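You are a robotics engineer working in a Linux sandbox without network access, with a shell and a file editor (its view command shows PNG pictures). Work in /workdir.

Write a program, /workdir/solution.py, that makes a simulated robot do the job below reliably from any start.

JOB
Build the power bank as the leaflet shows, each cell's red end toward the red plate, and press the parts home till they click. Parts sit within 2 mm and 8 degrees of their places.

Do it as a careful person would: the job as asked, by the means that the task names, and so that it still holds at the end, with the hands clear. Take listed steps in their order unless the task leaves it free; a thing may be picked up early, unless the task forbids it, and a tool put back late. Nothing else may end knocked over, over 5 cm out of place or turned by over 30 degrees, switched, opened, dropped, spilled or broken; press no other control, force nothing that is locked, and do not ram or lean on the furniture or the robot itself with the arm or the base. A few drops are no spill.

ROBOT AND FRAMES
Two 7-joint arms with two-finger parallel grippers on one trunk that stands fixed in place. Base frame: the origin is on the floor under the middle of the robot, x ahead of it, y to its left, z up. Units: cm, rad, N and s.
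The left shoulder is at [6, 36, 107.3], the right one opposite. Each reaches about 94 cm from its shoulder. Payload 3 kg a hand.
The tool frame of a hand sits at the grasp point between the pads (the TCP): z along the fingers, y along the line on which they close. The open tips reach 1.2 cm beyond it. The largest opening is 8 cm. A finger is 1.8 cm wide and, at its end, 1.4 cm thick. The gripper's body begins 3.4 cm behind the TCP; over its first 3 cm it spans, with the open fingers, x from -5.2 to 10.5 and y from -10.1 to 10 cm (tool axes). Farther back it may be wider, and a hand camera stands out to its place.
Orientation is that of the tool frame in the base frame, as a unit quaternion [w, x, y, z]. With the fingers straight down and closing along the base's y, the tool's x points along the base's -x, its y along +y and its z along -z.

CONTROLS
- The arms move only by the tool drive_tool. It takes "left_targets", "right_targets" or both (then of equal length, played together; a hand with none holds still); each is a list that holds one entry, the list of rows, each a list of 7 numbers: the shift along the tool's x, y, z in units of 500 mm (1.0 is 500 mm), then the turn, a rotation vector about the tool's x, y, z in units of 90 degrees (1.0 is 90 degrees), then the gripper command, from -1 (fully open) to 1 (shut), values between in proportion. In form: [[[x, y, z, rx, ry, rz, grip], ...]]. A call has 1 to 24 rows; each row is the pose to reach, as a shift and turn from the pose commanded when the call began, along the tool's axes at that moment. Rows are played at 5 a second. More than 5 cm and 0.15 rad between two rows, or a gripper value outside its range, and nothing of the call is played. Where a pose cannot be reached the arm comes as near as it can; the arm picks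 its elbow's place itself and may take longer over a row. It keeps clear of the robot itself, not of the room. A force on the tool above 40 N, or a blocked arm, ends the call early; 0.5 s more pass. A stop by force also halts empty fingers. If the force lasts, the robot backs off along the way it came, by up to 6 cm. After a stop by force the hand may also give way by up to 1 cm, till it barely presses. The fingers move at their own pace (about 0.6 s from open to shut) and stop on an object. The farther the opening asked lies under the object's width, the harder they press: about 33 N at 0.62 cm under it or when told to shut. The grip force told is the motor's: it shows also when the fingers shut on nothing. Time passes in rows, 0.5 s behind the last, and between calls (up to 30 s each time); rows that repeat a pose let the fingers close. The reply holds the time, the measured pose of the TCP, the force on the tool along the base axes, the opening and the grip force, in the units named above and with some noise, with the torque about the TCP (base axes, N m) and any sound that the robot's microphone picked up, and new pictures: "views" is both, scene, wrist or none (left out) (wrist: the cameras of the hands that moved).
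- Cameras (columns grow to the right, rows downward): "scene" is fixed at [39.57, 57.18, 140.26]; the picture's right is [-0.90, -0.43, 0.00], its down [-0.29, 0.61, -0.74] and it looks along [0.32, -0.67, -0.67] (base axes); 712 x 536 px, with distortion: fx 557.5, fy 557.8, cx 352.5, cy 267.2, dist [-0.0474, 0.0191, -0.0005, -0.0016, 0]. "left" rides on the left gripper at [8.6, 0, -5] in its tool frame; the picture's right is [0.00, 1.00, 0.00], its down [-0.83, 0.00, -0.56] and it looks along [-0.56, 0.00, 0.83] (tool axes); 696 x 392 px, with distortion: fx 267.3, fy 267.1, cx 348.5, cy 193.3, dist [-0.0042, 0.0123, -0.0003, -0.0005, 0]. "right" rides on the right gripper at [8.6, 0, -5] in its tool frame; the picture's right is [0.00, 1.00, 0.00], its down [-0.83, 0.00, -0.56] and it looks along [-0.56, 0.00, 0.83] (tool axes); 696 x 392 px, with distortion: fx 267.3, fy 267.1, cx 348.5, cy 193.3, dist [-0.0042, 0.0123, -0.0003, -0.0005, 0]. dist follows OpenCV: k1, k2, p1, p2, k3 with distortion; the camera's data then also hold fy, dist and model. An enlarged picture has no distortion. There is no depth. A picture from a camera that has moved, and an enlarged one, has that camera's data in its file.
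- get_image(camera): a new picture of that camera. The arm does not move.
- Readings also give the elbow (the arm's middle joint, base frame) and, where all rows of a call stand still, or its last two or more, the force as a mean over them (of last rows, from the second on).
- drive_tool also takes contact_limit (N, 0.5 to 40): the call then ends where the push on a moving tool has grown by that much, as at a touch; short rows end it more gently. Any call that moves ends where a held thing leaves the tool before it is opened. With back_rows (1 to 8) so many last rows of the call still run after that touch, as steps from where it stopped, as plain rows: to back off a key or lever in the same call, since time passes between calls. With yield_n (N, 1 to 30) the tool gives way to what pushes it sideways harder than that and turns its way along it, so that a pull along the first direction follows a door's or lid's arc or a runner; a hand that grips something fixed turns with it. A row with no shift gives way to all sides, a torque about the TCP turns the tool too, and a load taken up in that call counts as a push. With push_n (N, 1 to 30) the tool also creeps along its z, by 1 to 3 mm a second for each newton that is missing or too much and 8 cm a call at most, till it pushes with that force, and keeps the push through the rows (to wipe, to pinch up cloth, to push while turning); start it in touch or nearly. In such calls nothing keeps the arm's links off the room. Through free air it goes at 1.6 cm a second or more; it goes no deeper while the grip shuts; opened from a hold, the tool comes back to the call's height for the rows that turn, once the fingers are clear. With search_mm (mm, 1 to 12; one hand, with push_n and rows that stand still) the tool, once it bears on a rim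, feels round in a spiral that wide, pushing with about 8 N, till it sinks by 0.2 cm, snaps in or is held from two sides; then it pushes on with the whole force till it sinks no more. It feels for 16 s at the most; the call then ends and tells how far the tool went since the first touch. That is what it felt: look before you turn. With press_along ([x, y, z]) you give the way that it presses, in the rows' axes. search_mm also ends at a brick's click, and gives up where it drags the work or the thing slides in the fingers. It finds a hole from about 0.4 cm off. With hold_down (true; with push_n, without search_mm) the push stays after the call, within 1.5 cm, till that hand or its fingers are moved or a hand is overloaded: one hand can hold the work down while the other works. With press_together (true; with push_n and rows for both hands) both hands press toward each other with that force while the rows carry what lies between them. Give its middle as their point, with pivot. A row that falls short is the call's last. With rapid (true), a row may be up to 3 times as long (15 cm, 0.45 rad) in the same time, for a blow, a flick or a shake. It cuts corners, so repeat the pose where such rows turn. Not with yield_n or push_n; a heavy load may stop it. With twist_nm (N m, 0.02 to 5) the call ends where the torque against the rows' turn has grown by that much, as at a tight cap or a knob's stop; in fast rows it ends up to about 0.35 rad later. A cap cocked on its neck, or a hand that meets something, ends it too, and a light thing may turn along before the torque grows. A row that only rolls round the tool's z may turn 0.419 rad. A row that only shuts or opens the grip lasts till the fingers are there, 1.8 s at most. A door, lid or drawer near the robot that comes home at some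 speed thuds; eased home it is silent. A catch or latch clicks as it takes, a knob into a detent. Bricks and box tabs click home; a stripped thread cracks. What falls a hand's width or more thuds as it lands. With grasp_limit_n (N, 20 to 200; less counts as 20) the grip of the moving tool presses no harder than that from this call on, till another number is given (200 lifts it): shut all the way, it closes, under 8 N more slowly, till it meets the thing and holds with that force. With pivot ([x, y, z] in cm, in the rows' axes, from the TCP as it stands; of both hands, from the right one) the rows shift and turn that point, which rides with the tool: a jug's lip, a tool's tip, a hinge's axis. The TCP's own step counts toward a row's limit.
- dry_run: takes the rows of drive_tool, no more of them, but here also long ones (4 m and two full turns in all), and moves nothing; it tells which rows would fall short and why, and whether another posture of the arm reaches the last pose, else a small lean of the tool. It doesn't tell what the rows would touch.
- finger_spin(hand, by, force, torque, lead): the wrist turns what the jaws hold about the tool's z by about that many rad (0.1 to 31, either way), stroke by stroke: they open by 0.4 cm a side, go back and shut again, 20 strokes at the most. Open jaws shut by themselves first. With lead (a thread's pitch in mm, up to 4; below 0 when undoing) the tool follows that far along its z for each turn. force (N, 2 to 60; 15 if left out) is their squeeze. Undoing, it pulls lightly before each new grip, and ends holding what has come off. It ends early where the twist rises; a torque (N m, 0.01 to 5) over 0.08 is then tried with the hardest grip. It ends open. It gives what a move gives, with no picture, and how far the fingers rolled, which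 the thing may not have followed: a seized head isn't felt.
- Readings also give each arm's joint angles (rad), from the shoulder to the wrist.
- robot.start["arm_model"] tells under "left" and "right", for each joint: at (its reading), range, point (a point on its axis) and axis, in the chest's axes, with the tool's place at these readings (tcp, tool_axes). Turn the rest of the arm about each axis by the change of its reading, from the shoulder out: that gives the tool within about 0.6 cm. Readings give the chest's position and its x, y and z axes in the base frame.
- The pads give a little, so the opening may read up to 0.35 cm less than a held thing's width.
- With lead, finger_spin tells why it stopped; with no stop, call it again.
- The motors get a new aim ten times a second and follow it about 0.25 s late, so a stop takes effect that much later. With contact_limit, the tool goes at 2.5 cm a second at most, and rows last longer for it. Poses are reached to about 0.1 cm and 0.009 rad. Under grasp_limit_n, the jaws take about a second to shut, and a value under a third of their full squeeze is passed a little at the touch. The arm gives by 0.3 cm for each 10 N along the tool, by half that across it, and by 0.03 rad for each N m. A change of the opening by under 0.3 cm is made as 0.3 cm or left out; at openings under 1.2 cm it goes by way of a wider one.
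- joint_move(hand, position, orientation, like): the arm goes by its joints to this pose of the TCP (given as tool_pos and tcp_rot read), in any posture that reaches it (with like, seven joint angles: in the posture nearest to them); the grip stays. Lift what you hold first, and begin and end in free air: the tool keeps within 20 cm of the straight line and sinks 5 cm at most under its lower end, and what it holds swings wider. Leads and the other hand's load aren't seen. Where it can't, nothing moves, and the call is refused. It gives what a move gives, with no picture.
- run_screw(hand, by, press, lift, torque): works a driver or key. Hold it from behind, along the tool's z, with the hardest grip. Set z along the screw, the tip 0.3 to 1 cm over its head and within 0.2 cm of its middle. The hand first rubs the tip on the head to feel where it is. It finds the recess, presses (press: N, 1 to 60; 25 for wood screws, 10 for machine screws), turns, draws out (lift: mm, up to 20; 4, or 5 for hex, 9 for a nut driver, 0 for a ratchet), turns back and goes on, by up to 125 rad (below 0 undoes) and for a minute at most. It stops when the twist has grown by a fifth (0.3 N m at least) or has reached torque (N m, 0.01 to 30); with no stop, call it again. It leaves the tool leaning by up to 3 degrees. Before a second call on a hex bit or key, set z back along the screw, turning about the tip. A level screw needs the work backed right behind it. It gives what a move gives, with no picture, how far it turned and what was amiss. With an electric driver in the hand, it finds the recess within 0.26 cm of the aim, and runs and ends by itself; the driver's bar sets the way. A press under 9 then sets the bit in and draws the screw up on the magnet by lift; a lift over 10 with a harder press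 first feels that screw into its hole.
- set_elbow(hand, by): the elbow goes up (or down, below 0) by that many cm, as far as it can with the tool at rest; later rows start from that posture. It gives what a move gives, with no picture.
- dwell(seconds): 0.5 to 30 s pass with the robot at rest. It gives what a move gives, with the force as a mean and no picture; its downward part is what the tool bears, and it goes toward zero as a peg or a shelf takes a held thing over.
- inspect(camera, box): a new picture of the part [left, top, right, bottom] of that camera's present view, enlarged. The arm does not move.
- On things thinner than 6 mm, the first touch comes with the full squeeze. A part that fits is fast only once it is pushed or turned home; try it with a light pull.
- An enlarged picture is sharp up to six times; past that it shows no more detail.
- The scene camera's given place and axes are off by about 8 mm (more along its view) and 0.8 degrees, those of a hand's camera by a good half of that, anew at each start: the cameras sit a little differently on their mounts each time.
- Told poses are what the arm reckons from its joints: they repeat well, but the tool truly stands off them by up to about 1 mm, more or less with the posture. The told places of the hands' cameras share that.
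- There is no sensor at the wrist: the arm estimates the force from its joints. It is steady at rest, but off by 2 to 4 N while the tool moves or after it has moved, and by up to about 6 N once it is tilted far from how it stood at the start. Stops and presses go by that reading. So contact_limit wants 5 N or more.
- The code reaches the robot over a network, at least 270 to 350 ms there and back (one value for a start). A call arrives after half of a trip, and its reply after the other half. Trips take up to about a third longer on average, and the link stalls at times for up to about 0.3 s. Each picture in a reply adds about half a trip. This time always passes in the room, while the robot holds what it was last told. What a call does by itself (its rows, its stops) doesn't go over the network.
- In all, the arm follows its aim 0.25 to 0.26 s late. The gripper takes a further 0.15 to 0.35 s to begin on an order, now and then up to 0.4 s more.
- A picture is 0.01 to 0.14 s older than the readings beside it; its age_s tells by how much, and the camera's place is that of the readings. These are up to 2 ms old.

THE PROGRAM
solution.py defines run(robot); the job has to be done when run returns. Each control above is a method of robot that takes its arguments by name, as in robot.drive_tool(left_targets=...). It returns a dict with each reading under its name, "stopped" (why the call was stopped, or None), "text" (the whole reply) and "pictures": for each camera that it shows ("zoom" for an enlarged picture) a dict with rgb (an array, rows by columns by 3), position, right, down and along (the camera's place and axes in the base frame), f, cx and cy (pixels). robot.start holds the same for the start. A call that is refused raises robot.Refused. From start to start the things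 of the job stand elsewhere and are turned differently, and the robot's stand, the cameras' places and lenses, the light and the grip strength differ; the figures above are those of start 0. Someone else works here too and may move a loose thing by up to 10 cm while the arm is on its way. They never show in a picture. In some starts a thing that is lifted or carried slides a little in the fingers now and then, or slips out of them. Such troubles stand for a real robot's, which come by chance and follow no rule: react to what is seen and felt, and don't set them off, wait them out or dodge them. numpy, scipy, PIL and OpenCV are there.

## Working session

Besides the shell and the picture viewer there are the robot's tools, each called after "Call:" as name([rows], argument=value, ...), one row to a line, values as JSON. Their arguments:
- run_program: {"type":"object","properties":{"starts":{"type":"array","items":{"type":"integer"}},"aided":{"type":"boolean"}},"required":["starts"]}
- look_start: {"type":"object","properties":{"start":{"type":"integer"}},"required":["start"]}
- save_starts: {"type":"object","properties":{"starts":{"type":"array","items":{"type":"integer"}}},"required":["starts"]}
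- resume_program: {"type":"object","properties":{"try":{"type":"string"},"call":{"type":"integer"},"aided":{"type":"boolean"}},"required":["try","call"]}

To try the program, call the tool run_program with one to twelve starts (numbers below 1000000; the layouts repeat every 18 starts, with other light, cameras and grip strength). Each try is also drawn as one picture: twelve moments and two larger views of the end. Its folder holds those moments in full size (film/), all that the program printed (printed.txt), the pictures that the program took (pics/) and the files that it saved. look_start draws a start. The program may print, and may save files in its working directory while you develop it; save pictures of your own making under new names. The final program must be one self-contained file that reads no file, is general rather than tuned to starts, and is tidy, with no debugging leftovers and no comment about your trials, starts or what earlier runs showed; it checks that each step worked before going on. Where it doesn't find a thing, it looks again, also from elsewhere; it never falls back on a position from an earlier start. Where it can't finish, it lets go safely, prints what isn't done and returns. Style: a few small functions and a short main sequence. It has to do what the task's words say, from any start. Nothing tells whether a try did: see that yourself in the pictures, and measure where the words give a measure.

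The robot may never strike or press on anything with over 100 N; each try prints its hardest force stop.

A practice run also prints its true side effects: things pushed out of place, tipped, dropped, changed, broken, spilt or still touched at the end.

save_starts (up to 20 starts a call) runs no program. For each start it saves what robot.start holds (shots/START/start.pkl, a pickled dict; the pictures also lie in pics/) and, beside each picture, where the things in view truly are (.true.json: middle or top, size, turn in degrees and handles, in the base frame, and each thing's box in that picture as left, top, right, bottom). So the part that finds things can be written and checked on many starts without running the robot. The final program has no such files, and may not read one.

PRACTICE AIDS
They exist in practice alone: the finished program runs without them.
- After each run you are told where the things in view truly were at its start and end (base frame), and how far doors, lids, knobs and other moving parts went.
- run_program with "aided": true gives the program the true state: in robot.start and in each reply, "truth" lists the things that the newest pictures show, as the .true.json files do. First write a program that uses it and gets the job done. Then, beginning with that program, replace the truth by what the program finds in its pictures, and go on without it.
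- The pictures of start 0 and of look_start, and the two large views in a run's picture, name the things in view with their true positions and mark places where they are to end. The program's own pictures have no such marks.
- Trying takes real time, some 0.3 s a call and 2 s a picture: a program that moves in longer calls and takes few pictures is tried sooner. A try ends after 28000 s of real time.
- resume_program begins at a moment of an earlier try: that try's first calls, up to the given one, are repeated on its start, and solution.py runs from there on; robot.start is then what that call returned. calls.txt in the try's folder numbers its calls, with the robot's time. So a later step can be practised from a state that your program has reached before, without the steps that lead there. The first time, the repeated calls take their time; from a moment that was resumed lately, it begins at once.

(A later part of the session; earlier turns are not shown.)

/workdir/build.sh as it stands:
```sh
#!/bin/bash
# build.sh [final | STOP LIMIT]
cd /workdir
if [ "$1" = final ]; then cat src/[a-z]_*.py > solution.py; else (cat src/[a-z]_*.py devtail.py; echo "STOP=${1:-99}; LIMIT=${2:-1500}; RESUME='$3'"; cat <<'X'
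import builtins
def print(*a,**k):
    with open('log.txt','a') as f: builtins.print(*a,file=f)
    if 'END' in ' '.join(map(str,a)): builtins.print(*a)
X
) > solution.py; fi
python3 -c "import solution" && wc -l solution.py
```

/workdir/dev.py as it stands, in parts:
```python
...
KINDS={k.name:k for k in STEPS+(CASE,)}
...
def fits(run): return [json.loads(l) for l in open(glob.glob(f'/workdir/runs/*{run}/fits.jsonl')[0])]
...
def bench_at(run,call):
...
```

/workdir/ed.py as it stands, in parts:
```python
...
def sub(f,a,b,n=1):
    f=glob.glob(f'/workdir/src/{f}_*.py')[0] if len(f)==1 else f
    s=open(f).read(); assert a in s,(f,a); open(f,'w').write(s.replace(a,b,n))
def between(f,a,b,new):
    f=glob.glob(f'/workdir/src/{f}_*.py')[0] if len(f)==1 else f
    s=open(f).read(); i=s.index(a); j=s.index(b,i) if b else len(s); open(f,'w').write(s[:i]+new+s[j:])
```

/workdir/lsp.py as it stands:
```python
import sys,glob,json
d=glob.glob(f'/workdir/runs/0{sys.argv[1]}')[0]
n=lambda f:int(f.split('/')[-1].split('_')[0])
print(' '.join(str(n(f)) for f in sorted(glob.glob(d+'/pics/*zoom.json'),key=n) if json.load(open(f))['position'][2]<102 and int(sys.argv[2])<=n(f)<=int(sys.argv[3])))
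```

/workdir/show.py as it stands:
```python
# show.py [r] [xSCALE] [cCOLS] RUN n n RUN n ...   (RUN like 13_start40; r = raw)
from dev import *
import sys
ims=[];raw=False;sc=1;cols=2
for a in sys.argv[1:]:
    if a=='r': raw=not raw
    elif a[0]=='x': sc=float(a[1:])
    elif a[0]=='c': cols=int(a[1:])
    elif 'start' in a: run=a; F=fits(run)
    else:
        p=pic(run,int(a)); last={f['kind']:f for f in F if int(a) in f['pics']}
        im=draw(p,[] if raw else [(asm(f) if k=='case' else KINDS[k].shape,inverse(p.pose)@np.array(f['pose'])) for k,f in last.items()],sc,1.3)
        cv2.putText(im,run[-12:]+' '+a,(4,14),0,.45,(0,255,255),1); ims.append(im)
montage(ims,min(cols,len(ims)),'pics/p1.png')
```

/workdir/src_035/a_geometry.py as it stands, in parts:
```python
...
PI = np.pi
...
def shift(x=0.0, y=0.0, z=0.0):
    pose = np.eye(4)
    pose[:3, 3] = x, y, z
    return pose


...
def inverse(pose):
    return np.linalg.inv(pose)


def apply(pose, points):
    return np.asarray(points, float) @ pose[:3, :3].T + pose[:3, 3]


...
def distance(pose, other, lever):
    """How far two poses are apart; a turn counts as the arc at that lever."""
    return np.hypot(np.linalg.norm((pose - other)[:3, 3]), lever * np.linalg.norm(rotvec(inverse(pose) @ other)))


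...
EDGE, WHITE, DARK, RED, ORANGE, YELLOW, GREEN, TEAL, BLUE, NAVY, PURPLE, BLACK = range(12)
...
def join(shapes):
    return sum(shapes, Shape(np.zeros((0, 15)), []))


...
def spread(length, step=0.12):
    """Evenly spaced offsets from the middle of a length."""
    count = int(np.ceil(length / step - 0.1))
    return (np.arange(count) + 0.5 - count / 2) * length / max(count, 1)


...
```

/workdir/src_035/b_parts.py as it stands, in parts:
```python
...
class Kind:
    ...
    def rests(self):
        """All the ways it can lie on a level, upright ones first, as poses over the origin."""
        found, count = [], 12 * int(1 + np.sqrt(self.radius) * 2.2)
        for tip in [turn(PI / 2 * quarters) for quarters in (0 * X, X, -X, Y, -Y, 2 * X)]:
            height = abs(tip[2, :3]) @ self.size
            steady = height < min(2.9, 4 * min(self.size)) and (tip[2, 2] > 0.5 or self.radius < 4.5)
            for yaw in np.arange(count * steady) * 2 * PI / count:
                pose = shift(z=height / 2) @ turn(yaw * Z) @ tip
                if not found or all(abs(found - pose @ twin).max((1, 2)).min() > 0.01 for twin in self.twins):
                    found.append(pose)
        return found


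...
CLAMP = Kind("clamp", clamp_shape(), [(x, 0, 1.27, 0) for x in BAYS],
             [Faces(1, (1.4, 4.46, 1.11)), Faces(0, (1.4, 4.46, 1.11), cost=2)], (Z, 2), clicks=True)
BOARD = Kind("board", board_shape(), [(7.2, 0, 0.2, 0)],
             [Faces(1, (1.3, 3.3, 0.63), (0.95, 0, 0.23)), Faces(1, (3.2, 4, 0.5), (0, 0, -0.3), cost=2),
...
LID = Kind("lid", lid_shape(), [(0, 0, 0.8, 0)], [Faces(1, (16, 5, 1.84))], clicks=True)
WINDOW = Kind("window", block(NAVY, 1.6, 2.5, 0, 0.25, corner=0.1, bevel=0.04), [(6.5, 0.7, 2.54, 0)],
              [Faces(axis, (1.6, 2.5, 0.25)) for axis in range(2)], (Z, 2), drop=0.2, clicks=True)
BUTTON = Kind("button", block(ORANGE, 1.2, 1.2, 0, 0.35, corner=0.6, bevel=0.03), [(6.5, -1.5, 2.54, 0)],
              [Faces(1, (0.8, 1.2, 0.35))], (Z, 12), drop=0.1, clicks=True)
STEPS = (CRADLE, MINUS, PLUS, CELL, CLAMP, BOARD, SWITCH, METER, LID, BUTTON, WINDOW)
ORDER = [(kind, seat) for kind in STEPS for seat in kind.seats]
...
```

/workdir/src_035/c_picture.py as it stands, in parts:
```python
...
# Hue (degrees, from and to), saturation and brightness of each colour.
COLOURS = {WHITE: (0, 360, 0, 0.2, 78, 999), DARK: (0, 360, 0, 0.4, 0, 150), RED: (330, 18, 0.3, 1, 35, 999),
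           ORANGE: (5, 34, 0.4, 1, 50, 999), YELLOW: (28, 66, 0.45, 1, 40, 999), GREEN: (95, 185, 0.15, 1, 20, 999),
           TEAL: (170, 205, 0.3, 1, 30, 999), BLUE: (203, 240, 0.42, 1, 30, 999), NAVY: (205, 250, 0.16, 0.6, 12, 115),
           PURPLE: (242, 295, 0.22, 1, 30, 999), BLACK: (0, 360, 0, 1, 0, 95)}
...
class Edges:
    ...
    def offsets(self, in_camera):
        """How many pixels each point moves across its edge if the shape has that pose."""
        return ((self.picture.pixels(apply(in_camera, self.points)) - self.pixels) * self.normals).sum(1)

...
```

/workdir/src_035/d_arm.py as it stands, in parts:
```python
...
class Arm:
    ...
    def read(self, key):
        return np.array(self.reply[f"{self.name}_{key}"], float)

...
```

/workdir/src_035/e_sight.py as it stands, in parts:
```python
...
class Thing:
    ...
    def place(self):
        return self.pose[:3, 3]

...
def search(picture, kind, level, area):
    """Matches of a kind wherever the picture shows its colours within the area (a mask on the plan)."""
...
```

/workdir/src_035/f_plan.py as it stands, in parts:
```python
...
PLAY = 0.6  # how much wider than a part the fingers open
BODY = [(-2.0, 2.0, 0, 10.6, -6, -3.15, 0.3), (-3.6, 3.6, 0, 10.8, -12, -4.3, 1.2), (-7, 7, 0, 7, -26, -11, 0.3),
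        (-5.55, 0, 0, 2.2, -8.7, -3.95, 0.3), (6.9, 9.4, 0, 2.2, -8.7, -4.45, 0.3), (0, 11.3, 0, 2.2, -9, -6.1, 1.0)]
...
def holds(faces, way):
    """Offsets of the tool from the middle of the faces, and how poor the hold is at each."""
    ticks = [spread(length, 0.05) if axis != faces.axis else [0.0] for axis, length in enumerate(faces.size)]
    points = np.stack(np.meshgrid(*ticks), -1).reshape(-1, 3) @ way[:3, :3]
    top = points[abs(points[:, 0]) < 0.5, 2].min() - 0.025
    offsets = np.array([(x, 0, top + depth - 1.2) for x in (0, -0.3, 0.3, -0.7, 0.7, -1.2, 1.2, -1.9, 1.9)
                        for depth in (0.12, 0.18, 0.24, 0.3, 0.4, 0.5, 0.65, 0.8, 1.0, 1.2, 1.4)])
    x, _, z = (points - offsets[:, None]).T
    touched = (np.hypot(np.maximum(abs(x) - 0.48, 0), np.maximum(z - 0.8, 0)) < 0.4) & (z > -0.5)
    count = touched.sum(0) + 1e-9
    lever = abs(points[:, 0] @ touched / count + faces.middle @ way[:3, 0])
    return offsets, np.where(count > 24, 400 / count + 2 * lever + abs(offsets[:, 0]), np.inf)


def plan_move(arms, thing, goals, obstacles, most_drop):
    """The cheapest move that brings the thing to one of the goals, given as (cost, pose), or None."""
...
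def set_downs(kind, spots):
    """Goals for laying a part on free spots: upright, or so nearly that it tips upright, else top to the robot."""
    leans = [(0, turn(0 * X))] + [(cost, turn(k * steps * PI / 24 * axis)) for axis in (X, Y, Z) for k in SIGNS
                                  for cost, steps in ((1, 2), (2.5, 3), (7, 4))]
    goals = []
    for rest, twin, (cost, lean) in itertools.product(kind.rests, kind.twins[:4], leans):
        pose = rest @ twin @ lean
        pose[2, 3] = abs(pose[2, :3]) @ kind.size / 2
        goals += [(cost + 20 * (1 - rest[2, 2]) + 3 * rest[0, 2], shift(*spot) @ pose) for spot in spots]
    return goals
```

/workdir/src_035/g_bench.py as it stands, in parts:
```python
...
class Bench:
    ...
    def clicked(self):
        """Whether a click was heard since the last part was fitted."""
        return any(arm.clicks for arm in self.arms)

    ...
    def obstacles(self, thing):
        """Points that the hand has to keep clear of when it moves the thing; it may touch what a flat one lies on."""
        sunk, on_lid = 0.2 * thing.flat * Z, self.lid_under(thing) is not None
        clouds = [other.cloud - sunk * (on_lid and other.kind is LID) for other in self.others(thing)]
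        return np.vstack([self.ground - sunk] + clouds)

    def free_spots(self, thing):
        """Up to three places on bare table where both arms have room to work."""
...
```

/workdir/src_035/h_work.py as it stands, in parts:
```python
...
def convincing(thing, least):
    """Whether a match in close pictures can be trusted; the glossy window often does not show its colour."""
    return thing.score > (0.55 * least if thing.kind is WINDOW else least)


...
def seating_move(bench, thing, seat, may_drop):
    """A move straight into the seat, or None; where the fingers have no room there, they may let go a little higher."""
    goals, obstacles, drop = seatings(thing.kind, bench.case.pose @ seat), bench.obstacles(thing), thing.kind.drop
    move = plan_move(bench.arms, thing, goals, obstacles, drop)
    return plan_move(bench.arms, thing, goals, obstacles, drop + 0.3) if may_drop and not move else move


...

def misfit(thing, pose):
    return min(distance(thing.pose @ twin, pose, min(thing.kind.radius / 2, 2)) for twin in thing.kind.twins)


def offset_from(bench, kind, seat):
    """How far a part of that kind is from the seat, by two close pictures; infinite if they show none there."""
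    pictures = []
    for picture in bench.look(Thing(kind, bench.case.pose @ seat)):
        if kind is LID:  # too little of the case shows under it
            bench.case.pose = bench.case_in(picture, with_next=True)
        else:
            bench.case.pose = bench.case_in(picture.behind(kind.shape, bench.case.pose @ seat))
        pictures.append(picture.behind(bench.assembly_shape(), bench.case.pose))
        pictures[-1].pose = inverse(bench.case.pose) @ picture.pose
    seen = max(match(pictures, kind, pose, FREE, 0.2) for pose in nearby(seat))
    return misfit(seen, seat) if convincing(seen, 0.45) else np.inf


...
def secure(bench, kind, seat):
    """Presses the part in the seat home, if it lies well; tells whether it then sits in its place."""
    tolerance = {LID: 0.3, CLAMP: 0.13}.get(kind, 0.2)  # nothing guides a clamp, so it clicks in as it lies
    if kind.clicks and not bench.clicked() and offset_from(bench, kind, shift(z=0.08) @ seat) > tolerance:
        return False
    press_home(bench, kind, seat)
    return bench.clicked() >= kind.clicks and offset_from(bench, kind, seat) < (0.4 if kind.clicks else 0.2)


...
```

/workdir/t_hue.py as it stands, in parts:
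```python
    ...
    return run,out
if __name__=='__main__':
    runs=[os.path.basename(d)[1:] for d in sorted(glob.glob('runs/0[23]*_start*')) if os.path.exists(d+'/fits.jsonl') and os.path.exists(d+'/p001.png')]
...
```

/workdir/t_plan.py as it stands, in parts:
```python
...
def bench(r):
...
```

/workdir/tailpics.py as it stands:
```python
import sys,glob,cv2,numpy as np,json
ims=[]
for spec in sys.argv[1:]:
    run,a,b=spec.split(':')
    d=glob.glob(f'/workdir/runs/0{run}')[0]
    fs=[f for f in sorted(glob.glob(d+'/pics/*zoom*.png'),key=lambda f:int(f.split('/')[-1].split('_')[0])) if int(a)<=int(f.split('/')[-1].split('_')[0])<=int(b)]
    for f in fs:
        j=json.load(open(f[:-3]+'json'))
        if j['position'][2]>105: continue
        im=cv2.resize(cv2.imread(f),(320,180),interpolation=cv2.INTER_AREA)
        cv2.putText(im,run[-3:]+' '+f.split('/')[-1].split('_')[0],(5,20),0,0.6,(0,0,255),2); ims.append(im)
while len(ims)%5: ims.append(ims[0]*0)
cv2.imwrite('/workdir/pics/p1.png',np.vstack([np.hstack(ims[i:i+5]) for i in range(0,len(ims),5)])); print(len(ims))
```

```bash
cd /workdir && cat ed.py && python3 - <<'E'
from ed import *
sub('c','TEAL: (170, 205, 0.3, 1, 30, 999), BLUE: (203, 240','TEAL: (160, 205, 0.33, 1, 30, 999), BLUE: (200, 240')
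sub('c','RED: (330, 18,','RED: (330, 20,')
sub('b','cost=2)], (Z, 2), clicks=True)\nBOARD','cost=2)], (Z, 2), drop=0.3, clicks=True)\nBOARD')
sub('f','(0.12, 0.18, 0.24,','(0.18, 0.24,')
sub('h','''def misfit(thing, pose):
    return min(distance(thing.pose @ twin, pose, min(thing.kind.radius / 2, 2)) for twin in thing.kind.twins)
''','''def misfit(thing, pose):
    """How far a thing is from a pose; a clamp's skew counts double, as nothing guides it when it clicks in."""
    lever = min(thing.kind.radius / (1 if thing.kind is CLAMP else 2), 2)
    return min(distance(thing.pose @ twin, pose, lever) for twin in thing.kind.twins)
''')
sub('h','''def offset_from(bench, kind, seat):
    """How far a part of that kind is from the seat, by two close pictures; infinite if they show none there."""''','''def offset_from(bench, kind, seat, proud=0.0):
    """How far a part, which may stand that proud, is from the seat by two close pictures; infinite if there is none."""''')
sub('h','''    return misfit(seen, seat) if convincing(seen, 0.45) else np.inf''','''    raised = shift(z=np.clip(seen.place[2] - seat[2, 3], 0, proud)) @ seat
    return misfit(seen, raised) if convincing(seen, 0.45) else np.inf''')
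sub('h','''    tolerance = {LID: 0.3, CLAMP: 0.13}.get(kind, 0.2)  # nothing guides a clamp, so it clicks in as it lies
    if kind.clicks and not bench.clicked() and offset_from(bench, kind, shift(z=0.08) @ seat) > tolerance:''','''    if kind.clicks and not bench.clicked() and offset_from(bench, kind, seat, 0.16) > (0.3 if kind is LID else 0.18):''')
E
awk 'length>120' src/*.py; python3 lsp.py 36_start166 200 560; python3 tailpics.py 36_start166:225:330
```

```text
import glob
def sub(f,a,b,n=1):
    f=glob.glob(f'/workdir/src/{f}_*.py')[0] if len(f)==1 else f
    s=open(f).read(); assert a in s,(f,a); open(f,'w').write(s.replace(a,b,n))
def between(f,a,b,new):
    f=glob.glob(f'/workdir/src/{f}_*.py')[0] if len(f)==1 else f
    s=open(f).read(); i=s.index(a); j=s.index(b,i) if b else len(s); open(f,'w').write(s[:i]+new+s[j:])
200 208 211 228 230 232 234 237 274 276 278 280 283 285 314 316 320 322 325 327 353 356 361 363 365 367 395 397 401 403 405 407 436 438 441 443 446 448 477 479 481 483 486 488 518 523 526 529 534 536
20
```

View /workdir/pics/p1.png

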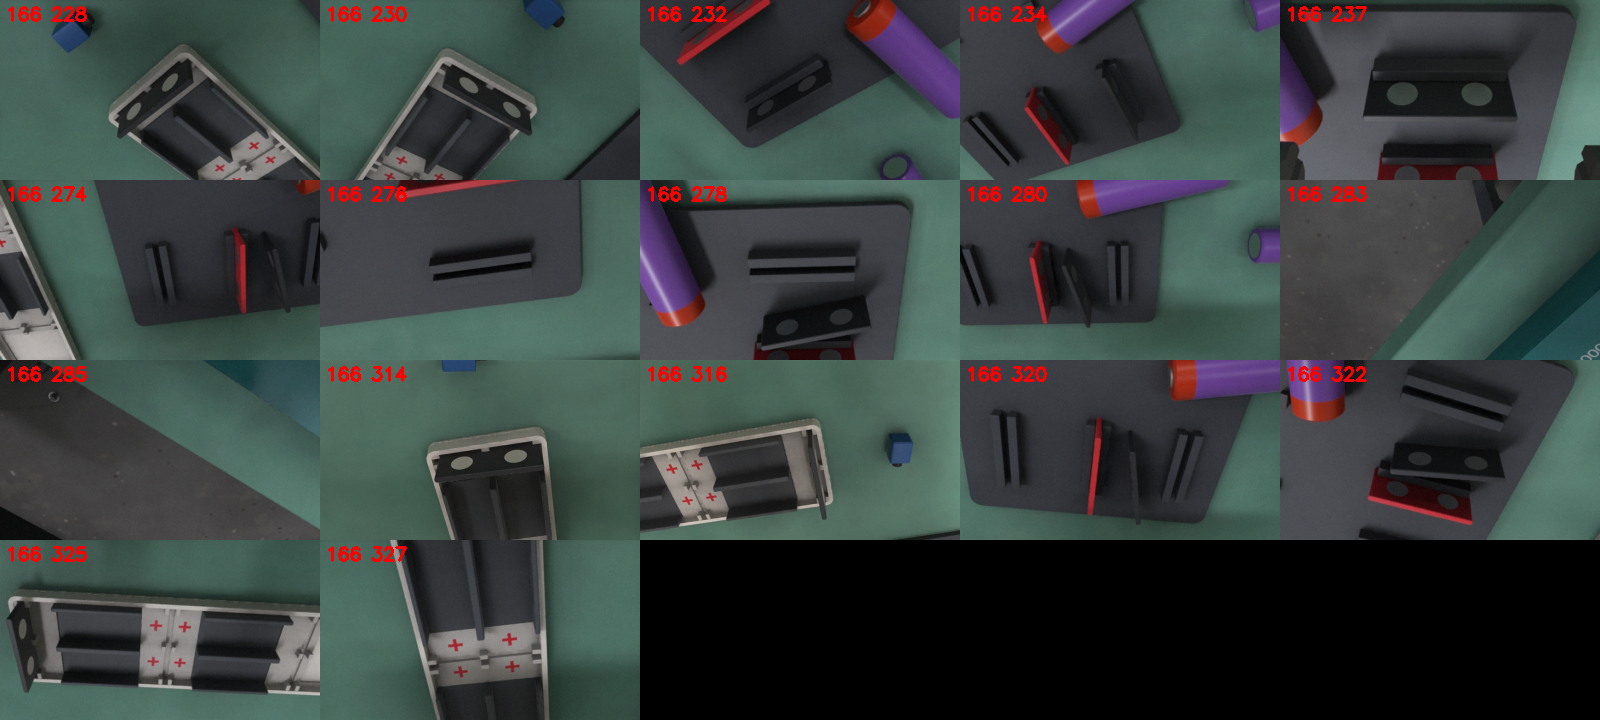

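```bash
cd /workdir && python3 - <<'E'
from ed import *
sub('b','''            steady = height < min(2.9, 4 * min(self.size)) and (tip[2, 2] > 0.5 or self.radius < 4.5)
            for yaw in np.arange(count * steady) * 2 * PI / count:''','''            likely = tip[2, 2] > 0.5 or height < min(2.9, 4 * min(self.size)) and self.radius < 4.5
            for yaw in np.arange(count * likely) * 2 * PI / count:''')
sub('f','''    goals = []
    for rest, twin, (cost, lean) in itertools.product(kind.rests, kind.twins[:4], leans):''','''    goals, steady = [], [rest for rest in kind.rests if rest[2, 3] < 2 * min(kind.size)]
    for rest, twin, (cost, lean) in itertools.product(steady, kind.twins[:4], leans):''')
E
python3 - <<'E'
L=[l.split() for l in open('/workdir/runs/036_start166/calls.txt')]
print(' '.join(l[0]+l[3][0] for l in L[200:250]))
E
grep PART runs/037_start166/log.txt | head -6; grep "PART lid" runs/037_start160/log.txt | head -1;  grep "PART clamp" runs/037_start16[57]/log.txt; timeout 560 python3 t_plan.py > plan_new.txt; cut -c1-260 plan_new.txt | sed 's/cel:[0-9]*d[0-9]* //g; s/min:2 //g; s/cra:3 //g'
```

```text
201i 202d 203d 204d 205d 206d 207d 208d 209d 210d 211d 212d 213i 214i 215i 216i 217d 218i 219i 220i 221i 222d 223d 224i 225i 226i 227i 228d 229i 230i 231i 232i 233d 234d 235i 236d 237i 238d 239i 240d 241i 242d 243i 244d 245i 246d 247d 248d 249d 250i
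[91|143] PART cradle 0 call 62
[223|277] PART cradle 1 call 111
[305|360] PART minus plate 2 call 146
[395|460] PART minus plate 3 call 183
[470|542] PART plus plate 4 call 216
[547|622] PART cell 5 call 251
[1721|1783] PART lid 14 call 741
runs/037_start165/log.txt:[922|989] PART clamp 9 call 401
runs/037_start165/log.txt:[1016|1083] PART clamp 10 call 439
runs/037_start165/log.txt:[1082|1151] PART clamp 10 call 477
runs/037_start167/log.txt:[877|938] PART clamp 9 call 389
runs/037_start167/log.txt:[1053|1111] PART clamp 10 call 461
runs/037_start167/log.txt:[1380|1461] PART clamp 10 call 607
runs/037_start167/log.txt:[1658|1745] PART clamp 10 call 728multiprocessing.pool.RemoteTraceback: 
"""
Traceback (most recent call last):
  File "/workdir/t_plan.py", line 26, in one
    m=d or plan_move(b.arms,th,set_downs(th.kind,b.free_spots(th)),ob,.3); tm=max(tm,time.time()-t0)
                                                 ~~~~~~~~~~~~^^^^
  File "<string>", line 60, in free_spots
ValueError: operands could not be broadcast together with shapes (304,464) (320,464) 
"""

The above exception was the direct cause of the following exception:

Traceback (most recent call last):
  File "/workdir/t_plan.py", line 35, in <module>
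    with Pool(2) as p: p.map(one,[r for r in B if not sys.argv[1:] or r[-2:] in sys.argv[1:]],1)
                       ~~~~~^^^^^^^^^^^^^^^^^^^^^^^^^^^^^^^^^^^^^^^^^^^^^^^^^^^^^^^^^^^^^^^^^^^^
ValueError: operands could not be broadcast together with shapes (304,464) (320,464) 
```

```bash
cd /workdir && cat > t_replan.py <<'E'
# t_replan.py KIND... : replans the first examine of each PART of these kinds with the present source
from dev import *
import re,sys
from multiprocessing import Pool
def one(d):
    run=os.path.basename(d)[1:]; L=open(d+'/log.txt').read().split('\n'); F=fits(run); out=[]
    for i,l in enumerate(L):
        m=re.search(r'PART (.*) (\d+) call (\d+)',l)
        if not m or m[1].split()[-1] not in sys.argv[1:]: continue
        ex=pl=None
        for x in L[i+1:]:
            if 'PART' in x: break
            if 'examine' in x: ex=x
            if '  plan' in x: pl=x; break
        if not pl or m[1] not in pl: continue
        ids=json.loads(re.search(r' p(\[.*?\])',ex)[1]); f=next(f for f in F if f['pics']==ids)
        b=bench_at(run,int(m[3])); k,seat=ORDER[int(m[2])]; P=np.array(f['pose'])
        t=min(b.candidates[k],key=lambda t:distance(t.pose,np.array(f['before']),0)); t.pose=P
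        mv=seating_move(b,t,seat,t.flat)
        old=re.search(r'cost=.*drop=...|none',pl)[0]
        new=f"cost={mv.cost:.1f} w={mv.width} g={mv.grasp[:3,3].round(2)} drop={mv.drop:.1f}" if mv else 'none'
        if (old=='none')!=(new=='none') or mv and (abs(float(old.split('g=[')[1].split(']')[0].split()[2])-mv.grasp[2,3])>.03 or old[-3:]!=new[-3:]): out.append(re.sub(r'-0\.(?=[ \]])','0',f'{run} {k.name}: {old} -> {new}').replace('  ',''))
    return out
if __name__=='__main__':
    ds=[d for d in sorted(glob.glob('runs/0*_start*')) if d[5:8] in('029','030','037')]
    for o in Pool(2).imap(one,ds):
        for x in o: print(x,flush=True)
E
timeout 560 python3 t_replan.py clamp window button board plate
```

```text
29_start130 window: none -> cost=7.1 w=2.5 g=[00.1.08] drop=0.5
29_start130 window: none -> cost=7.3 w=2.5 g=[00.1.08] drop=0.5
29_start130 window: none -> cost=7.7 w=2.5 g=[00.1.14] drop=0.5
29_start130 window: none -> cost=7.3 w=2.5 g=[00.1.08] drop=0.5
29_start130 window: none -> cost=7.1 w=2.5 g=[00.1.08] drop=0.5
29_start130 window: none -> cost=7.6 w=2.5 g=[00.1.14] drop=0.5
29_start130 window: none -> cost=7.3 w=2.5 g=[00.1.08] drop=0.5
29_start130 window: none -> cost=7.1 w=2.5 g=[00.1.08] drop=0.5
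29_start136 clamp: cost=7.1 w=1.4 g=[0 01.58] pitch=[0. 0.] drop=0.0 -> cost=6.7 w=1.4 g=[0 01.36] drop=0.3
29_start136 window: cost=7.8 w=1.6 g=[0 01.15] pitch=[-1.0.] drop=0.1 -> cost=6.6 w=1.6 g=[0 01.14] drop=0.2
29_start137 window: cost=9.7 w=1.6 g=[0 01.15] pitch=[0 0] drop=0.1 -> cost=8.6 w=1.6 g=[0 01.14] drop=0.2
29_start138 window: cost=8.0 w=1.6 g=[0 01.15] pitch=[-1.0.] drop=0.1 -> cost=6.8 w=1.6 g=[0 01.14] drop=0.2
29_start139 clamp: cost=10.4 w=1.4 g=[00.051.49] pitch=[-30. -30.] drop=0.0 -> cost=10.7 w=1.4 g=[00.241.35] drop=0.3
29_start139 window: cost=8.3 w=1.6 g=[0 01.15] pitch=[-1. 0] drop=0.1 -> cost=7.2 w=1.6 g=[0 01.14] drop=0.2
29_start140 window: cost=9.3 w=1.6 g=[0 01.15] pitch=[-1. 0] drop=0.1 -> cost=8.3 w=1.6 g=[0 01.14] drop=0.2
29_start141 window: cost=9.9 w=1.6 g=[0 01.15] pitch=[0 0] drop=0.1 -> cost=8.9 w=1.6 g=[0 01.14] drop=0.2
29_start143 window: cost=13.4 w=1.6 g=[00.161.2 ] pitch=[-8. -8.] drop=0.1 -> cost=11.0 w=1.6 g=[00.151.14] drop=0.2
29_start143 window: none -> cost=20.3 w=2.5 g=[0.95 0. 1.09] drop=0.5
30_start144 clamp: cost=13.7 w=1.4 g=[0. 0.21 1.43] pitch=[38. 37.] drop=0.0 -> cost=14.0 w=1.4 g=[0. 0.09 1.27] drop=0.2
30_start144 window: cost=9.4 w=1.6 g=[0 01.15] pitch=[-1. 0] drop=0.1 -> cost=8.3 w=1.6 g=[0 01.14] drop=0.2
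30_start145 window: cost=8.0 w=1.6 g=[0 01.15] pitch=[-1.0.] drop=0.1 -> cost=6.9 w=1.6 g=[0 01.14] drop=0.2
30_start146 window: cost=8.0 w=1.6 g=[0 01.15] pitch=[-1.0.] drop=0.1 -> cost=6.8 w=1.6 g=[0 01.14] drop=0.2
30_start147 clamp: cost=7.5 w=1.4 g=[0 01.58] pitch=[ 1. 0] drop=0.0 -> cost=7.0 w=1.4 g=[0 01.36] drop=0.3
30_start147 window: cost=8.1 w=1.6 g=[0 01.15] pitch=[-1.0.] drop=0.1 -> cost=6.9 w=1.6 g=[0 01.14] drop=0.2
30_start148 window: none -> cost=7.0 w=2.5 g=[00.1.08] drop=0.5
30_start149 clamp: cost=10.1 w=1.4 g=[ 0. -0.1 1.55] pitch=[-7. -7.] drop=0.0 -> cost=8.5 w=1.4 g=[00.071.43] drop=0.3
30_start149 window: cost=8.3 w=1.6 g=[0 01.15] pitch=[0 0] drop=0.1 -> cost=7.2 w=1.6 g=[0 01.14] drop=0.2
30_start150 clamp: cost=18.4 w=1.4 g=[ 0. -1.9 1.58] pitch=[0. 0.] drop=0.0 -> cost=14.1 w=1.4 g=[02.281.17] drop=0.3
30_start150 window: cost=8.0 w=1.6 g=[0 01.15] pitch=[-1. 0] drop=0.1 -> cost=6.8 w=1.6 g=[0 01.14] drop=0.2
30_start150 window: cost=7.9 w=1.6 g=[0 01.15] pitch=[0. 0.] drop=0.1 -> cost=6.7 w=1.6 g=[0 01.14] drop=0.2
30_start151 clamp: cost=8.9 w=1.4 g=[0 01.58] pitch=[0 0] drop=0.0 -> cost=7.5 w=1.4 g=[0 01.36] drop=0.3
30_start151 window: cost=8.3 w=1.6 g=[0 01.15] pitch=[-1. 0] drop=0.1 -> cost=7.0 w=1.6 g=[0 01.14] drop=0.2
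37_start165 clamp: cost=7.5 w=1.4 g=[0 01.58] pitch=[ 1. 0] drop=0.0 -> cost=7.0 w=1.4 g=[0 01.36] drop=0.3
37_start165 clamp: cost=7.3 w=1.4 g=[0 01.58] pitch=[00.] drop=0.0 -> cost=6.9 w=1.4 g=[0 01.36] drop=0.3
37_start167 clamp: cost=10.1 w=1.4 g=[ 0. -0.1 1.55] pitch=[-8. -8.] drop=0.0 -> cost=8.5 w=1.4 g=[00.071.43] drop=0.3
37_start167 clamp: cost=2.0 w=4.46 g=[-0.130.1.01] pitch=[-9. -8.] drop=0.0 -> cost=2.7 w=4.46 g=[00.0.96] drop=0.0
37_start167 clamp: cost=1.3 w=4.46 g=[00.0.96] pitch=[-2.0.] drop=0.0 -> cost=2.6 w=4.46 g=[00.1.11] drop=0.0
37_start167 clamp: cost=1.3 w=4.46 g=[00.0.96] pitch=[0. 0.] drop=0.0 -> cost=2.5 w=4.46 g=[00.1.11] drop=0.0
```

```bash
cd /workdir && python3 - <<'E'
from ed import *
sub('f','''    offsets = np.array([(x, 0, top + depth - 1.2) for x in (0, -0.3, 0.3, -0.7, 0.7, -1.2, 1.2, -1.9, 1.9)
                        for depth in (0.18, 0.24, 0.3, 0.4, 0.5, 0.65, 0.8, 1.0, 1.2, 1.4)])
''','''    offsets = np.array([(x, 0, top + depth - 1.2) for x in (0, -0.3, 0.3, -0.7, 0.7, -1.2, 1.2, -1.9, 1.9)
                        for depth in (0.18, 0.24, 0.3, 0.4, 0.5, 0.65, 0.8, 1.0, 1.2, 1.4)])
    shallow = offsets[:, 2] + 1.2 - top < 0.2  # the very tips may squeeze a part out
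''')
sub('f','400 / count + 2 * lever + abs(offsets[:, 0])','400 / count + 2 * lever + abs(offsets[:, 0]) + 8 * shallow')
sub('b','(Z, 2), drop=0.2, clicks=True)','(Z, 2), drop=0.3, clicks=True)')
sub('b','(Z, 12), drop=0.1, clicks=True)','(Z, 12), drop=0.2, clicks=True)')
E
cat > t_replan.py <<'E'
# t_replan.py BATCHES KIND... : replans the first examine of each PART with the present source, prints grip depths
from dev import *
import re,sys,collections
from multiprocessing import Pool
def depth(mv):
    f=min((f for f in mv.thing.kind.faces if f.size[f.axis]==mv.width),key=lambda f:f.cost)
    ticks=[spread(l,.05) if a!=f.axis else [0.] for a,l in enumerate(f.size)]
    P=np.stack(np.meshgrid(*ticks),-1).reshape(-1,3)+f.middle
    P=min((apply(inverse(mv.grasp)@t,P) for t in mv.thing.kind.twins),key=lambda P:abs(P[:,1]).max())
    return round(1.2-P[:,2].min()+.025,2)
def one(d):
    run=os.path.basename(d)[1:]; L=open(d+'/log.txt').read().split('\n'); F=fits(run); out=[]
    for i,l in enumerate(L):
        m=re.search(r'PART (.*) (\d+) call (\d+)',l)
        if not m: continue
        ex=pl=None
        for x in L[i+1:]:
            if 'PART' in x: break
            if 'examine' in x: ex=x
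            if '  plan' in x: pl=x; break
        if not pl: continue
        ids=json.loads(re.search(r' p(\[.*?\])',ex)[1]); f=next(f for f in F if f['pics']==ids); k=KINDS[f['kind']]
        if k.name.split()[-1] not in sys.argv[2:]: continue
        b=bench_at(run,int(m[3])); k0,seat=ORDER[int(m[2])]; P=np.array(f['pose'])
        t=min(b.candidates[k],key=lambda t:distance(t.pose,np.array(f['before']),0)); t.pose=P
        mv=k is k0 and seating_move(b,t,seat,t.flat); tag='' if mv else '>'
        mv=mv or plan_move(b.arms,t,set_downs(k,b.free_spots(t)),b.obstacles(t),.3)
        out.append((tag+k.name,f'w{mv.width} d{depth(mv)} dr{mv.drop:.1f}' if mv else 'NONE'+run))
    return out
if __name__=='__main__':
    ds=[d for d in sorted(glob.glob('runs/0*_start*')) if d[5:8] in sys.argv[1]]
    C=collections.defaultdict(collections.Counter)
    for o in Pool(2).imap(one,ds):
        for k,x in o: C[k][x]+=1
    for k in C: print(k,dict(C[k].most_common()))
E
timeout 570 python3 t_replan.py 028,029,030 clamp window button board switch meter cradle
```

```text
cradle {'w0.28 d0.65 dr0.0': 37, 'w4 d0.4 dr0.0': 2, 'w0.28 d0.88 dr0.0': 2, 'w0.28 d1.0 dr0.0': 2, 'w4.46 d0.3 dr0.0': 1, 'w0.28 d1.58 dr0.0': 1, 'w0.28 d1.28 dr0.0': 1}
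clamp {'w4.46 d0.8 dr0.0': 21, 'w4.46 d0.81 dr0.0': 8, 'w1.4 d0.4 dr0.3': 5, 'w4.46 d0.65 dr0.0': 3, 'w4.46 d0.67 dr0.0': 2, 'w1.4 d0.91 dr0.3': 2, 'w1.4 d0.86 dr0.3': 1, 'w1.4 d1.22 dr0.3': 1, 'w1.4 d1.92 dr0.2': 1, 'w4.46 d0.82 dr0.0': 1, 'w1.4 d0.45 dr0.3': 1}
board {'w3.3 d0.24 dr0.0': 23}
>switch {'w1 d0.65 dr0.0': 13, 'w1.61 d0.5 dr0.0': 3, 'w1 d0.5 dr0.0': 3, 'w1 d0.8 dr0.0': 2, 'w1.61 d0.4 dr0.0': 1, 'w1 d0.66 dr0.0': 1, 'w1 d0.65 dr0.3': 1}
>meter {'w2.2 d1.0 dr0.0': 8, 'w2.2 d0.8 dr0.0': 4, 'w1.3 d1.42 dr0.0': 2, 'w1.6 d1.07 dr0.0': 2, 'w2.2 d0.5 dr0.2': 1, 'w1.6 d1.0 dr0.0': 1, 'w2.2 d0.65 dr0.0': 1, 'w1.6 d1.08 dr0.0': 1, 'w2.2 d1.2 dr0.0': 1, 'w2.2 d0.65 dr0.3': 1, 'w1.6 d0.8 dr0.0': 1}
button {'w1.2 d0.3 dr0.2': 23}
window {'w1.6 d0.24 dr0.3': 20, 'w2.5 d0.28 dr0.3': 9, 'w1.6 d0.4 dr0.3': 2, 'w2.5 d0.73 dr0.3': 1}
switch {'w1 d0.65 dr0.0': 4}
meter {'w2.2 d0.24 dr0.4': 1}
```

```bash
cd /workdir && python3 - <<'E'
from ed import *
sub('f','''(0.18, 0.24, 0.3, 0.4, 0.5, 0.65, 0.8, 1.0, 1.2, 1.4)])
    shallow = offsets[:, 2] + 1.2 - top < 0.2  # the very tips may squeeze a part out
''','''(0.24, 0.3, 0.4, 0.5, 0.65, 0.8, 1.0, 1.2, 1.4)])  # less may squeeze a part out
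''')
sub('f',' + 8 * shallow','')
import glob,re,numpy as np,collections
Zs=[];H=collections.defaultdict(list)
for f in glob.glob('runs/0[23]*/log.txt'):
    if f[5:8] not in '028 029 030 037': continue
    L=open(f).read().split('\n')
    for i,l in enumerate(L):
        m=re.search(r'feel <genexpr>.* end \[(.*?)\]',l)
        if m:
            Zs.append([float(x) for x in m[1].split()])
            for x in L[i+1:i+4]:
                m=re.search(r'held (.*) p\[.*dw=\[(.*?)\]',x)
                if m: H[m[1]].append(float(m[2].split()[2])); break
print(np.percentile(np.array(Zs)[:,2],[1,10,50,90,99]))
for k,v in H.items(): print(k,len(v),np.percentile(v,[0,5,25,50,75,95,100]).round(2))
E
awk 'length>120' src/*.py; grep -h -B6 "left the tool" runs/0{20,22,24,28,29,30,37}*/log.txt | grep "plan" | sed 's/^\[[0-9|]*\] *//; s/-0\. /0 /g; s/\b0\.\([0-9]\)/.\1/g; s/  */ /g; s/\[ /[/g; s/ \]/]/g' | cut -c1-110
```

```text
[-0.0863 -0.04    0.01    0.05    0.09  ]
cradle 40 [-0.03 -0.02 -0.01 -0.    0.    0.02  0.02]
minus plate 40 [-0.12 -0.01  0.    0.    0.    0.    0.  ]
plus plate 20 [-0.06 -0.   -0.    0.    0.    0.    0.  ]
cell 79 [-0.25 -0.12 -0.02 -0.01  0.    0.01  0.03]
clamp 46 [-0.11 -0.02 -0.01  0.    0.    0.02  0.03]
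board 19 [-0.03 -0.02 -0.01  0.    0.    0.01  0.01]
switch 21 [-0.25 -0.12  0.    0.    0.    0.01  0.02]
meter 19 [-0.02 -0.01 -0.    0.    0.    0.01  0.01]
lid 19 [-0.1  -0.03 -0.02  0.    0.01  0.02  0.03]
button 19 [-0.01 -0.01  0.    0.    0.01  0.01  0.02]
window 18 [-0.01 -0.01  0.    0.    0.01  0.01  0.01]
plan cell at [53.57 30.93 73.95] left cost=6.0 w=6.5 g=[0 0 1.45] pitch=[1. 0.] drop=.8 goal=[57.75 7.15 74.3]
plan window at [70.68 -13.13 74.2] right cost=8.2 w=1.6 g=[0 0 1.15] pitch=[3. -0.] drop=.1 goal=[59.9 -5.08 7
plan board at [62.14 -13.24 75.05] right cost=5.6 w=3.3 g=[.95 0. 1.51] pitch=[0 -0.] drop=.0 goal=[67.27 -3.9
plan switch at [44.27 8.21 74.65] none (.0s)
plan switch at [44.27 8.21 74.65] left cost=7.4 w=1 g=[0. 1.11 .44] pitch=[-30. 45.] drop=.0 goal=[46.25 -.25 
plan lid at [38.41 -17.63 75.18] right cost=1.7 w=5 g=[-.1 0 .78] pitch=[7. 8.] drop=.0 goal=[59.35 6.28 75.98
plan lid at [50.82 -6.46 74.3] right cost=1.5 w=5 g=[.13 0. .98] pitch=[-7. -8.] drop=.0 goal=[67.4 3.28 75.24
plan window at [46.52 -3.48 74.86] none (2.4s)
plan window at [46.52 -3.48 74.86] right cost=3.8 w=2.5 g=[0 0. 1.08] pitch=[-1. -0.] drop=.1 goal=[46.5 -3.5 
plan window at [40.76 .73 74.9] none (1.9s)
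plan window at [40.76 .73 74.9] right cost=3.5 w=2.5 g=[0 0. 1.08] pitch=[-1. -0.] drop=.1 goal=[40.75 .75 74.
plan window at [52.45 -4.55 74.91] none (2.1s)
plan window at [52.45 -4.55 74.91] right cost=3.7 w=2.5 g=[0 0. 1.08] pitch=[-1. -0.] drop=.1 goal=[52.5 -4.5 
plan window at [52.82 -3.39 74.92] none (2.1s)
plan window at [52.82 -3.39 74.92] right cost=3.6 w=2.5 g=[0 0. 1.08] pitch=[-1. -0.] drop=.1 goal=[45.75 -4.7
plan cell at [45.77 26.66 75.28] left cost=5.9 w=6.5 g=[0 0 1.45] pitch=[0. -0.] drop=.8 goal=[58.44 7.82 75.2
plan cell at [57.05 29.51 75.66] left cost=6.0 w=6.5 g=[0 0 1.45] pitch=[0 -0.] drop=.8 goal=[66.51 5.53 75.98
plan window at [82.67 -16.06 75.97] right cost=13.4 w=1.6 g=[0 .16 1.2] pitch=[-8. -8.] drop=.1 goal=[70.63 -6
plan meter at [36.78 2.18 74.71] none (.0s)
plan meter at [36.78 2.18 74.71] left cost=5.6 w=2.2 g=[-.93 0. .51] pitch=[46. -30.] drop=.0 goal=[46.5 -3.5 
plan window at [70.76 -13.11 74.96] right cost=8.0 w=1.6 g=[0 0 1.15] pitch=[-1. -0.] drop=.1 goal=[60.27 -4.5
plan clamp at [64.62 -4.11 75.53] left cost=7.5 w=1.4 g=[0 0 1.58] pitch=[1. -0.] drop=.0 goal=[54.83 -.57 76.
plan cell at [31.4 20.07 74.61] left cost=7.7 w=6.5 g=[0. -.75 1.29] pitch=[30. 0.] drop=.8 goal=[51.06 2.96 7
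```

```bash
cd /workdir && grep -E "examine.*(window|button|board)" runs/037_start165/log.txt | cut -c1-90; python3 show.py r x0.7 c3 37_start165 $(grep -E "examine.*(window|button|board)" runs/037_start165/log.txt | sed 's/.* p\[\([0-9]*\).*/\1/' | head -3)
```

```text
[1200|1258]   examine(0.72) up=[-0.01 -0.    1.  ] board p[103, 104] s=0.73 dw=[-0.02 -0.0
[1684|1755]   examine(0.87) up=[0. 0. 1.] button p[146, 147] s=0.87 dw=[ 0.06 -0.06 -0.04]
[1785|1881]   examine(0.69) up=[ 0.   -0.03  1.  ] window p[155, 156] s=0.73 dw=[-0.01 -0.
```

View /workdir/pics/p1.png

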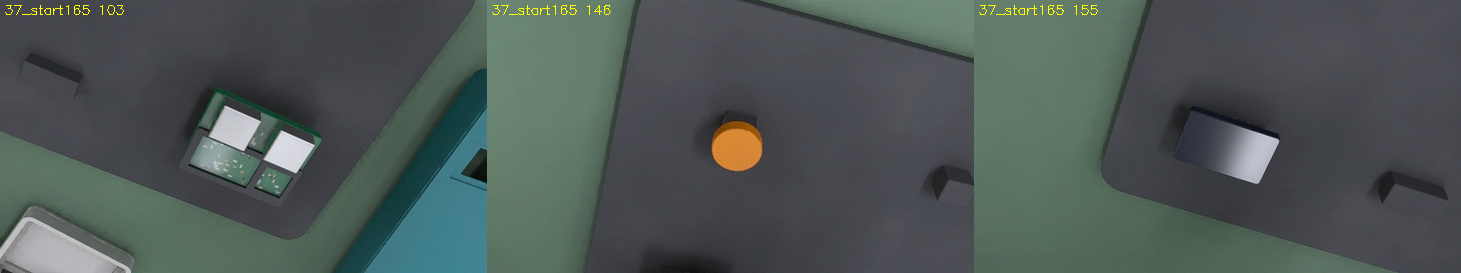

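```bash
cd /workdir && python3 - <<'E'
from ed import *
between('f','    offsets = np.array([(x, 0, top','    x, _, z = (points','''    sideways, depths = np.reshape(np.meshgrid((0, -0.3, 0.3, -0.7, 0.7, -1.2, 1.2, -1.9, 1.9), DEPTHS), (2, -1))
    offsets = np.outer(sideways, X) + np.outer(top + depths - 1.2, Z)
''')
sub('f','400 / count + 2 * lever + abs(offsets[:, 0])','400 / count + 0.1 / depths ** 2 + 2 * lever + abs(sideways)')
sub('f','BODY = [','DEPTHS = (0.24, 0.3, 0.4, 0.5, 0.65, 0.8, 1.0, 1.2, 1.4)  # of a grip; a shallower one may squeeze the part out\nBODY = [')
E
awk 'length>120' src/*.py; timeout 570 python3 t_replan.py 029,030 clamp window button board switch meter cradle cell plate lid
```

```text
cradle {'w0.28 d0.65 dr0.0': 23, 'w0.28 d1.0 dr0.0': 2, 'w0.28 d0.5 dr0.0': 1, 'w0.28 d1.58 dr0.0': 1, 'w0.28 d1.28 dr0.0': 1, 'w4 d0.4 dr0.0': 1, 'w0.28 d0.88 dr0.0': 1}
minus plate {'w0.24 d0.5 dr0.0': 17, 'w0.24 d0.84 dr0.0': 8, 'w0.24 d1.01 dr0.0': 3, 'w4.26 d1.0 dr0.0': 1, 'w0.24 d1.25 dr0.0': 1, 'w0.24 d1.32 dr0.0': 1, 'w4.26 d0.8 dr0.0': 1}
plus plate {'w0.24 d0.5 dr0.0': 11, 'w0.24 d0.84 dr0.0': 3, 'w0.24 d1.25 dr0.0': 1, 'w0.24 d1.01 dr0.0': 1}
cell {'w6.5 d0.5 dr0.8': 26, 'w6.5 d0.5 dr0.9': 20, 'w6.5 d0.65 dr0.9': 5, 'w6.5 d0.65 dr1.0': 5, 'w6.5 d0.5 dr1.0': 3, 'w1.84 d0.5 dr1.4': 2, 'w1.84 d0.5 dr0.5': 1, 'w6.5 d0.65 dr0.8': 1, 'w6.5 d0.8 dr0.9': 1, 'w6.5 d0.65 dr1.1': 1}
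clamp {'w4.46 d0.8 dr0.0': 16, 'w4.46 d0.81 dr0.0': 7, 'w1.4 d0.4 dr0.3': 4, 'w4.46 d0.82 dr0.0': 2, 'w1.4 d1.22 dr0.3': 1, 'w1.4 d1.92 dr0.2': 1, 'w1.4 d1.06 dr0.3': 1}
board {'w3.3 d0.3 dr0.0': 16}
>switch {'w1 d0.65 dr0.0': 9, 'w1 d0.5 dr0.0': 2, 'w1.61 d0.5 dr0.0': 2, 'w1 d0.66 dr0.0': 1, 'w1 d0.65 dr0.3': 1, 'w1 d0.8 dr0.0': 1}
>meter {'w2.2 d1.0 dr0.0': 7, 'w1.6 d1.07 dr0.0': 2, 'w2.2 d0.65 dr0.0': 1, 'w1.6 d1.08 dr0.0': 1, 'w2.2 d1.2 dr0.0': 1, 'w2.2 d0.65 dr0.3': 1, 'w2.2 d0.8 dr0.0': 1, 'w1.3 d1.42 dr0.0': 1, 'w1.6 d0.8 dr0.0': 1}
lid {'w5 d1.4 dr0.0': 13, 'w5 d4.65 dr0.0': 1, 'w5 d2.37 dr0.0': 1, 'w5 d1.2 dr0.0': 1}
button {'w1.2 d0.3 dr0.2': 15, 'w1.2 d0.4 dr0.2': 1}
window {'w2.5 d0.28 dr0.3': 9, 'w1.6 d0.3 dr0.3': 9, 'w1.6 d0.4 dr0.3': 4, 'w1.6 d0.58 dr0.3': 1, 'w2.5 d0.73 dr0.3': 1, 'w1.6 d0.24 dr0.3': 1}
switch {'w1 d0.65 dr0.0': 2, 'w1 d0.8 dr0.0': 1}
>cell {'w1.84 d1.74 dr0.0': 1}
meter {'w2.2 d0.24 dr0.4': 1}
```

```bash
cd /workdir && ./build.sh 99 4500 /workdir/runs/037_start160/b741.pkl
```

```text
1747 solution.py
```

Call:
resume_program(try="037_start160", call=741)

```text
start 160: the program ran to its end; ended at 2019 s after 118 calls; force stops 0; side effects: none; picture: runs/043_start160/film.png
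truly, at the start (base frame, cm): power bank case middle [59.9, 6.6, 75.3], turned 18.0 degrees; minus plate middle [59.2, 23.9, 76.3], turned -88.0 degrees; plus plate middle [59.3, 19.7, 76.3], turned -88.0 degrees; minus plate middle [59.5, 15.5, 76.3], turned -88.0 degrees; cell cradle middle [39.5, 4.4, 75.4], turned 48.0 degrees; lithium cell middle [61.8, -2.1, 75.8], turned 6.0 degrees; lithium cell middle [60.0, -10.7, 75.8], turned -10.0 degrees; cell cradle middle [54.8, -4.8, 75.4], turned 5.0 degrees; lithium cell middle [36.7, -3.5, 75.8], turned -132.0 degrees; lithium cell middle [60.6, 33.5, 75.8], turned 160.0 degrees; control board middle [52.7, -21.8, 76.6], turned -85.0 degrees; cell clamp middle [46.1, -7.2, 75.5], turned -113.0 degrees; cell clamp middle [46.3, 7.0, 75.5], turned 96.0 degrees; charge meter middle [73.6, -23.9, 75.6], turned -32.0 degrees; switch block middle [44.2, 8.2, 75.4], turned -128.0 degrees; power bank lid middle [38.4, -17.6, 75.8], turned -91.0 degrees
truly, at the end (base frame, cm): power bank case middle [59.7, 6.6, 75.3], turned 18.0 degrees; minus plate middle [64.4, 8.2, 76.1], turned -162.0 degrees; plus plate middle [57.9, 6.0, 76.1], turned -162.0 degrees; minus plate middle [51.4, 3.8, 76.1], turned -162.0 degrees; cell cradle middle [61.2, 7.0, 75.6], turned 18.0 degrees; lithium cell middle [55.0, 3.9, 76.2], turned 18.0 degrees; lithium cell middle [60.8, 8.1, 76.2], turned -162.0 degrees; cell cradle middle [54.7, 4.9, 75.6], turned 18.0 degrees; lithium cell middle [54.4, 5.9, 76.2], turned 18.0 degrees; lithium cell middle [61.5, 6.0, 76.2], turned -161.0 degrees; control board middle [66.5, 8.9, 75.7], turned 18.0 degrees; cell clamp middle [61.2, 7.1, 76.8], turned -161.0 degrees; cell clamp middle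 [54.7, 4.9, 76.8], turned 19.0 degrees; charge meter middle [65.6, 9.2, 76.4], turned -162.0 degrees; switch block middle [66.2, 7.4, 76.4], turned 18.0 degrees; power bank lid middle [59.7, 6.6, 76.6], turned 18.0 degrees
[2019|280] END fitted 17 MB 257
```

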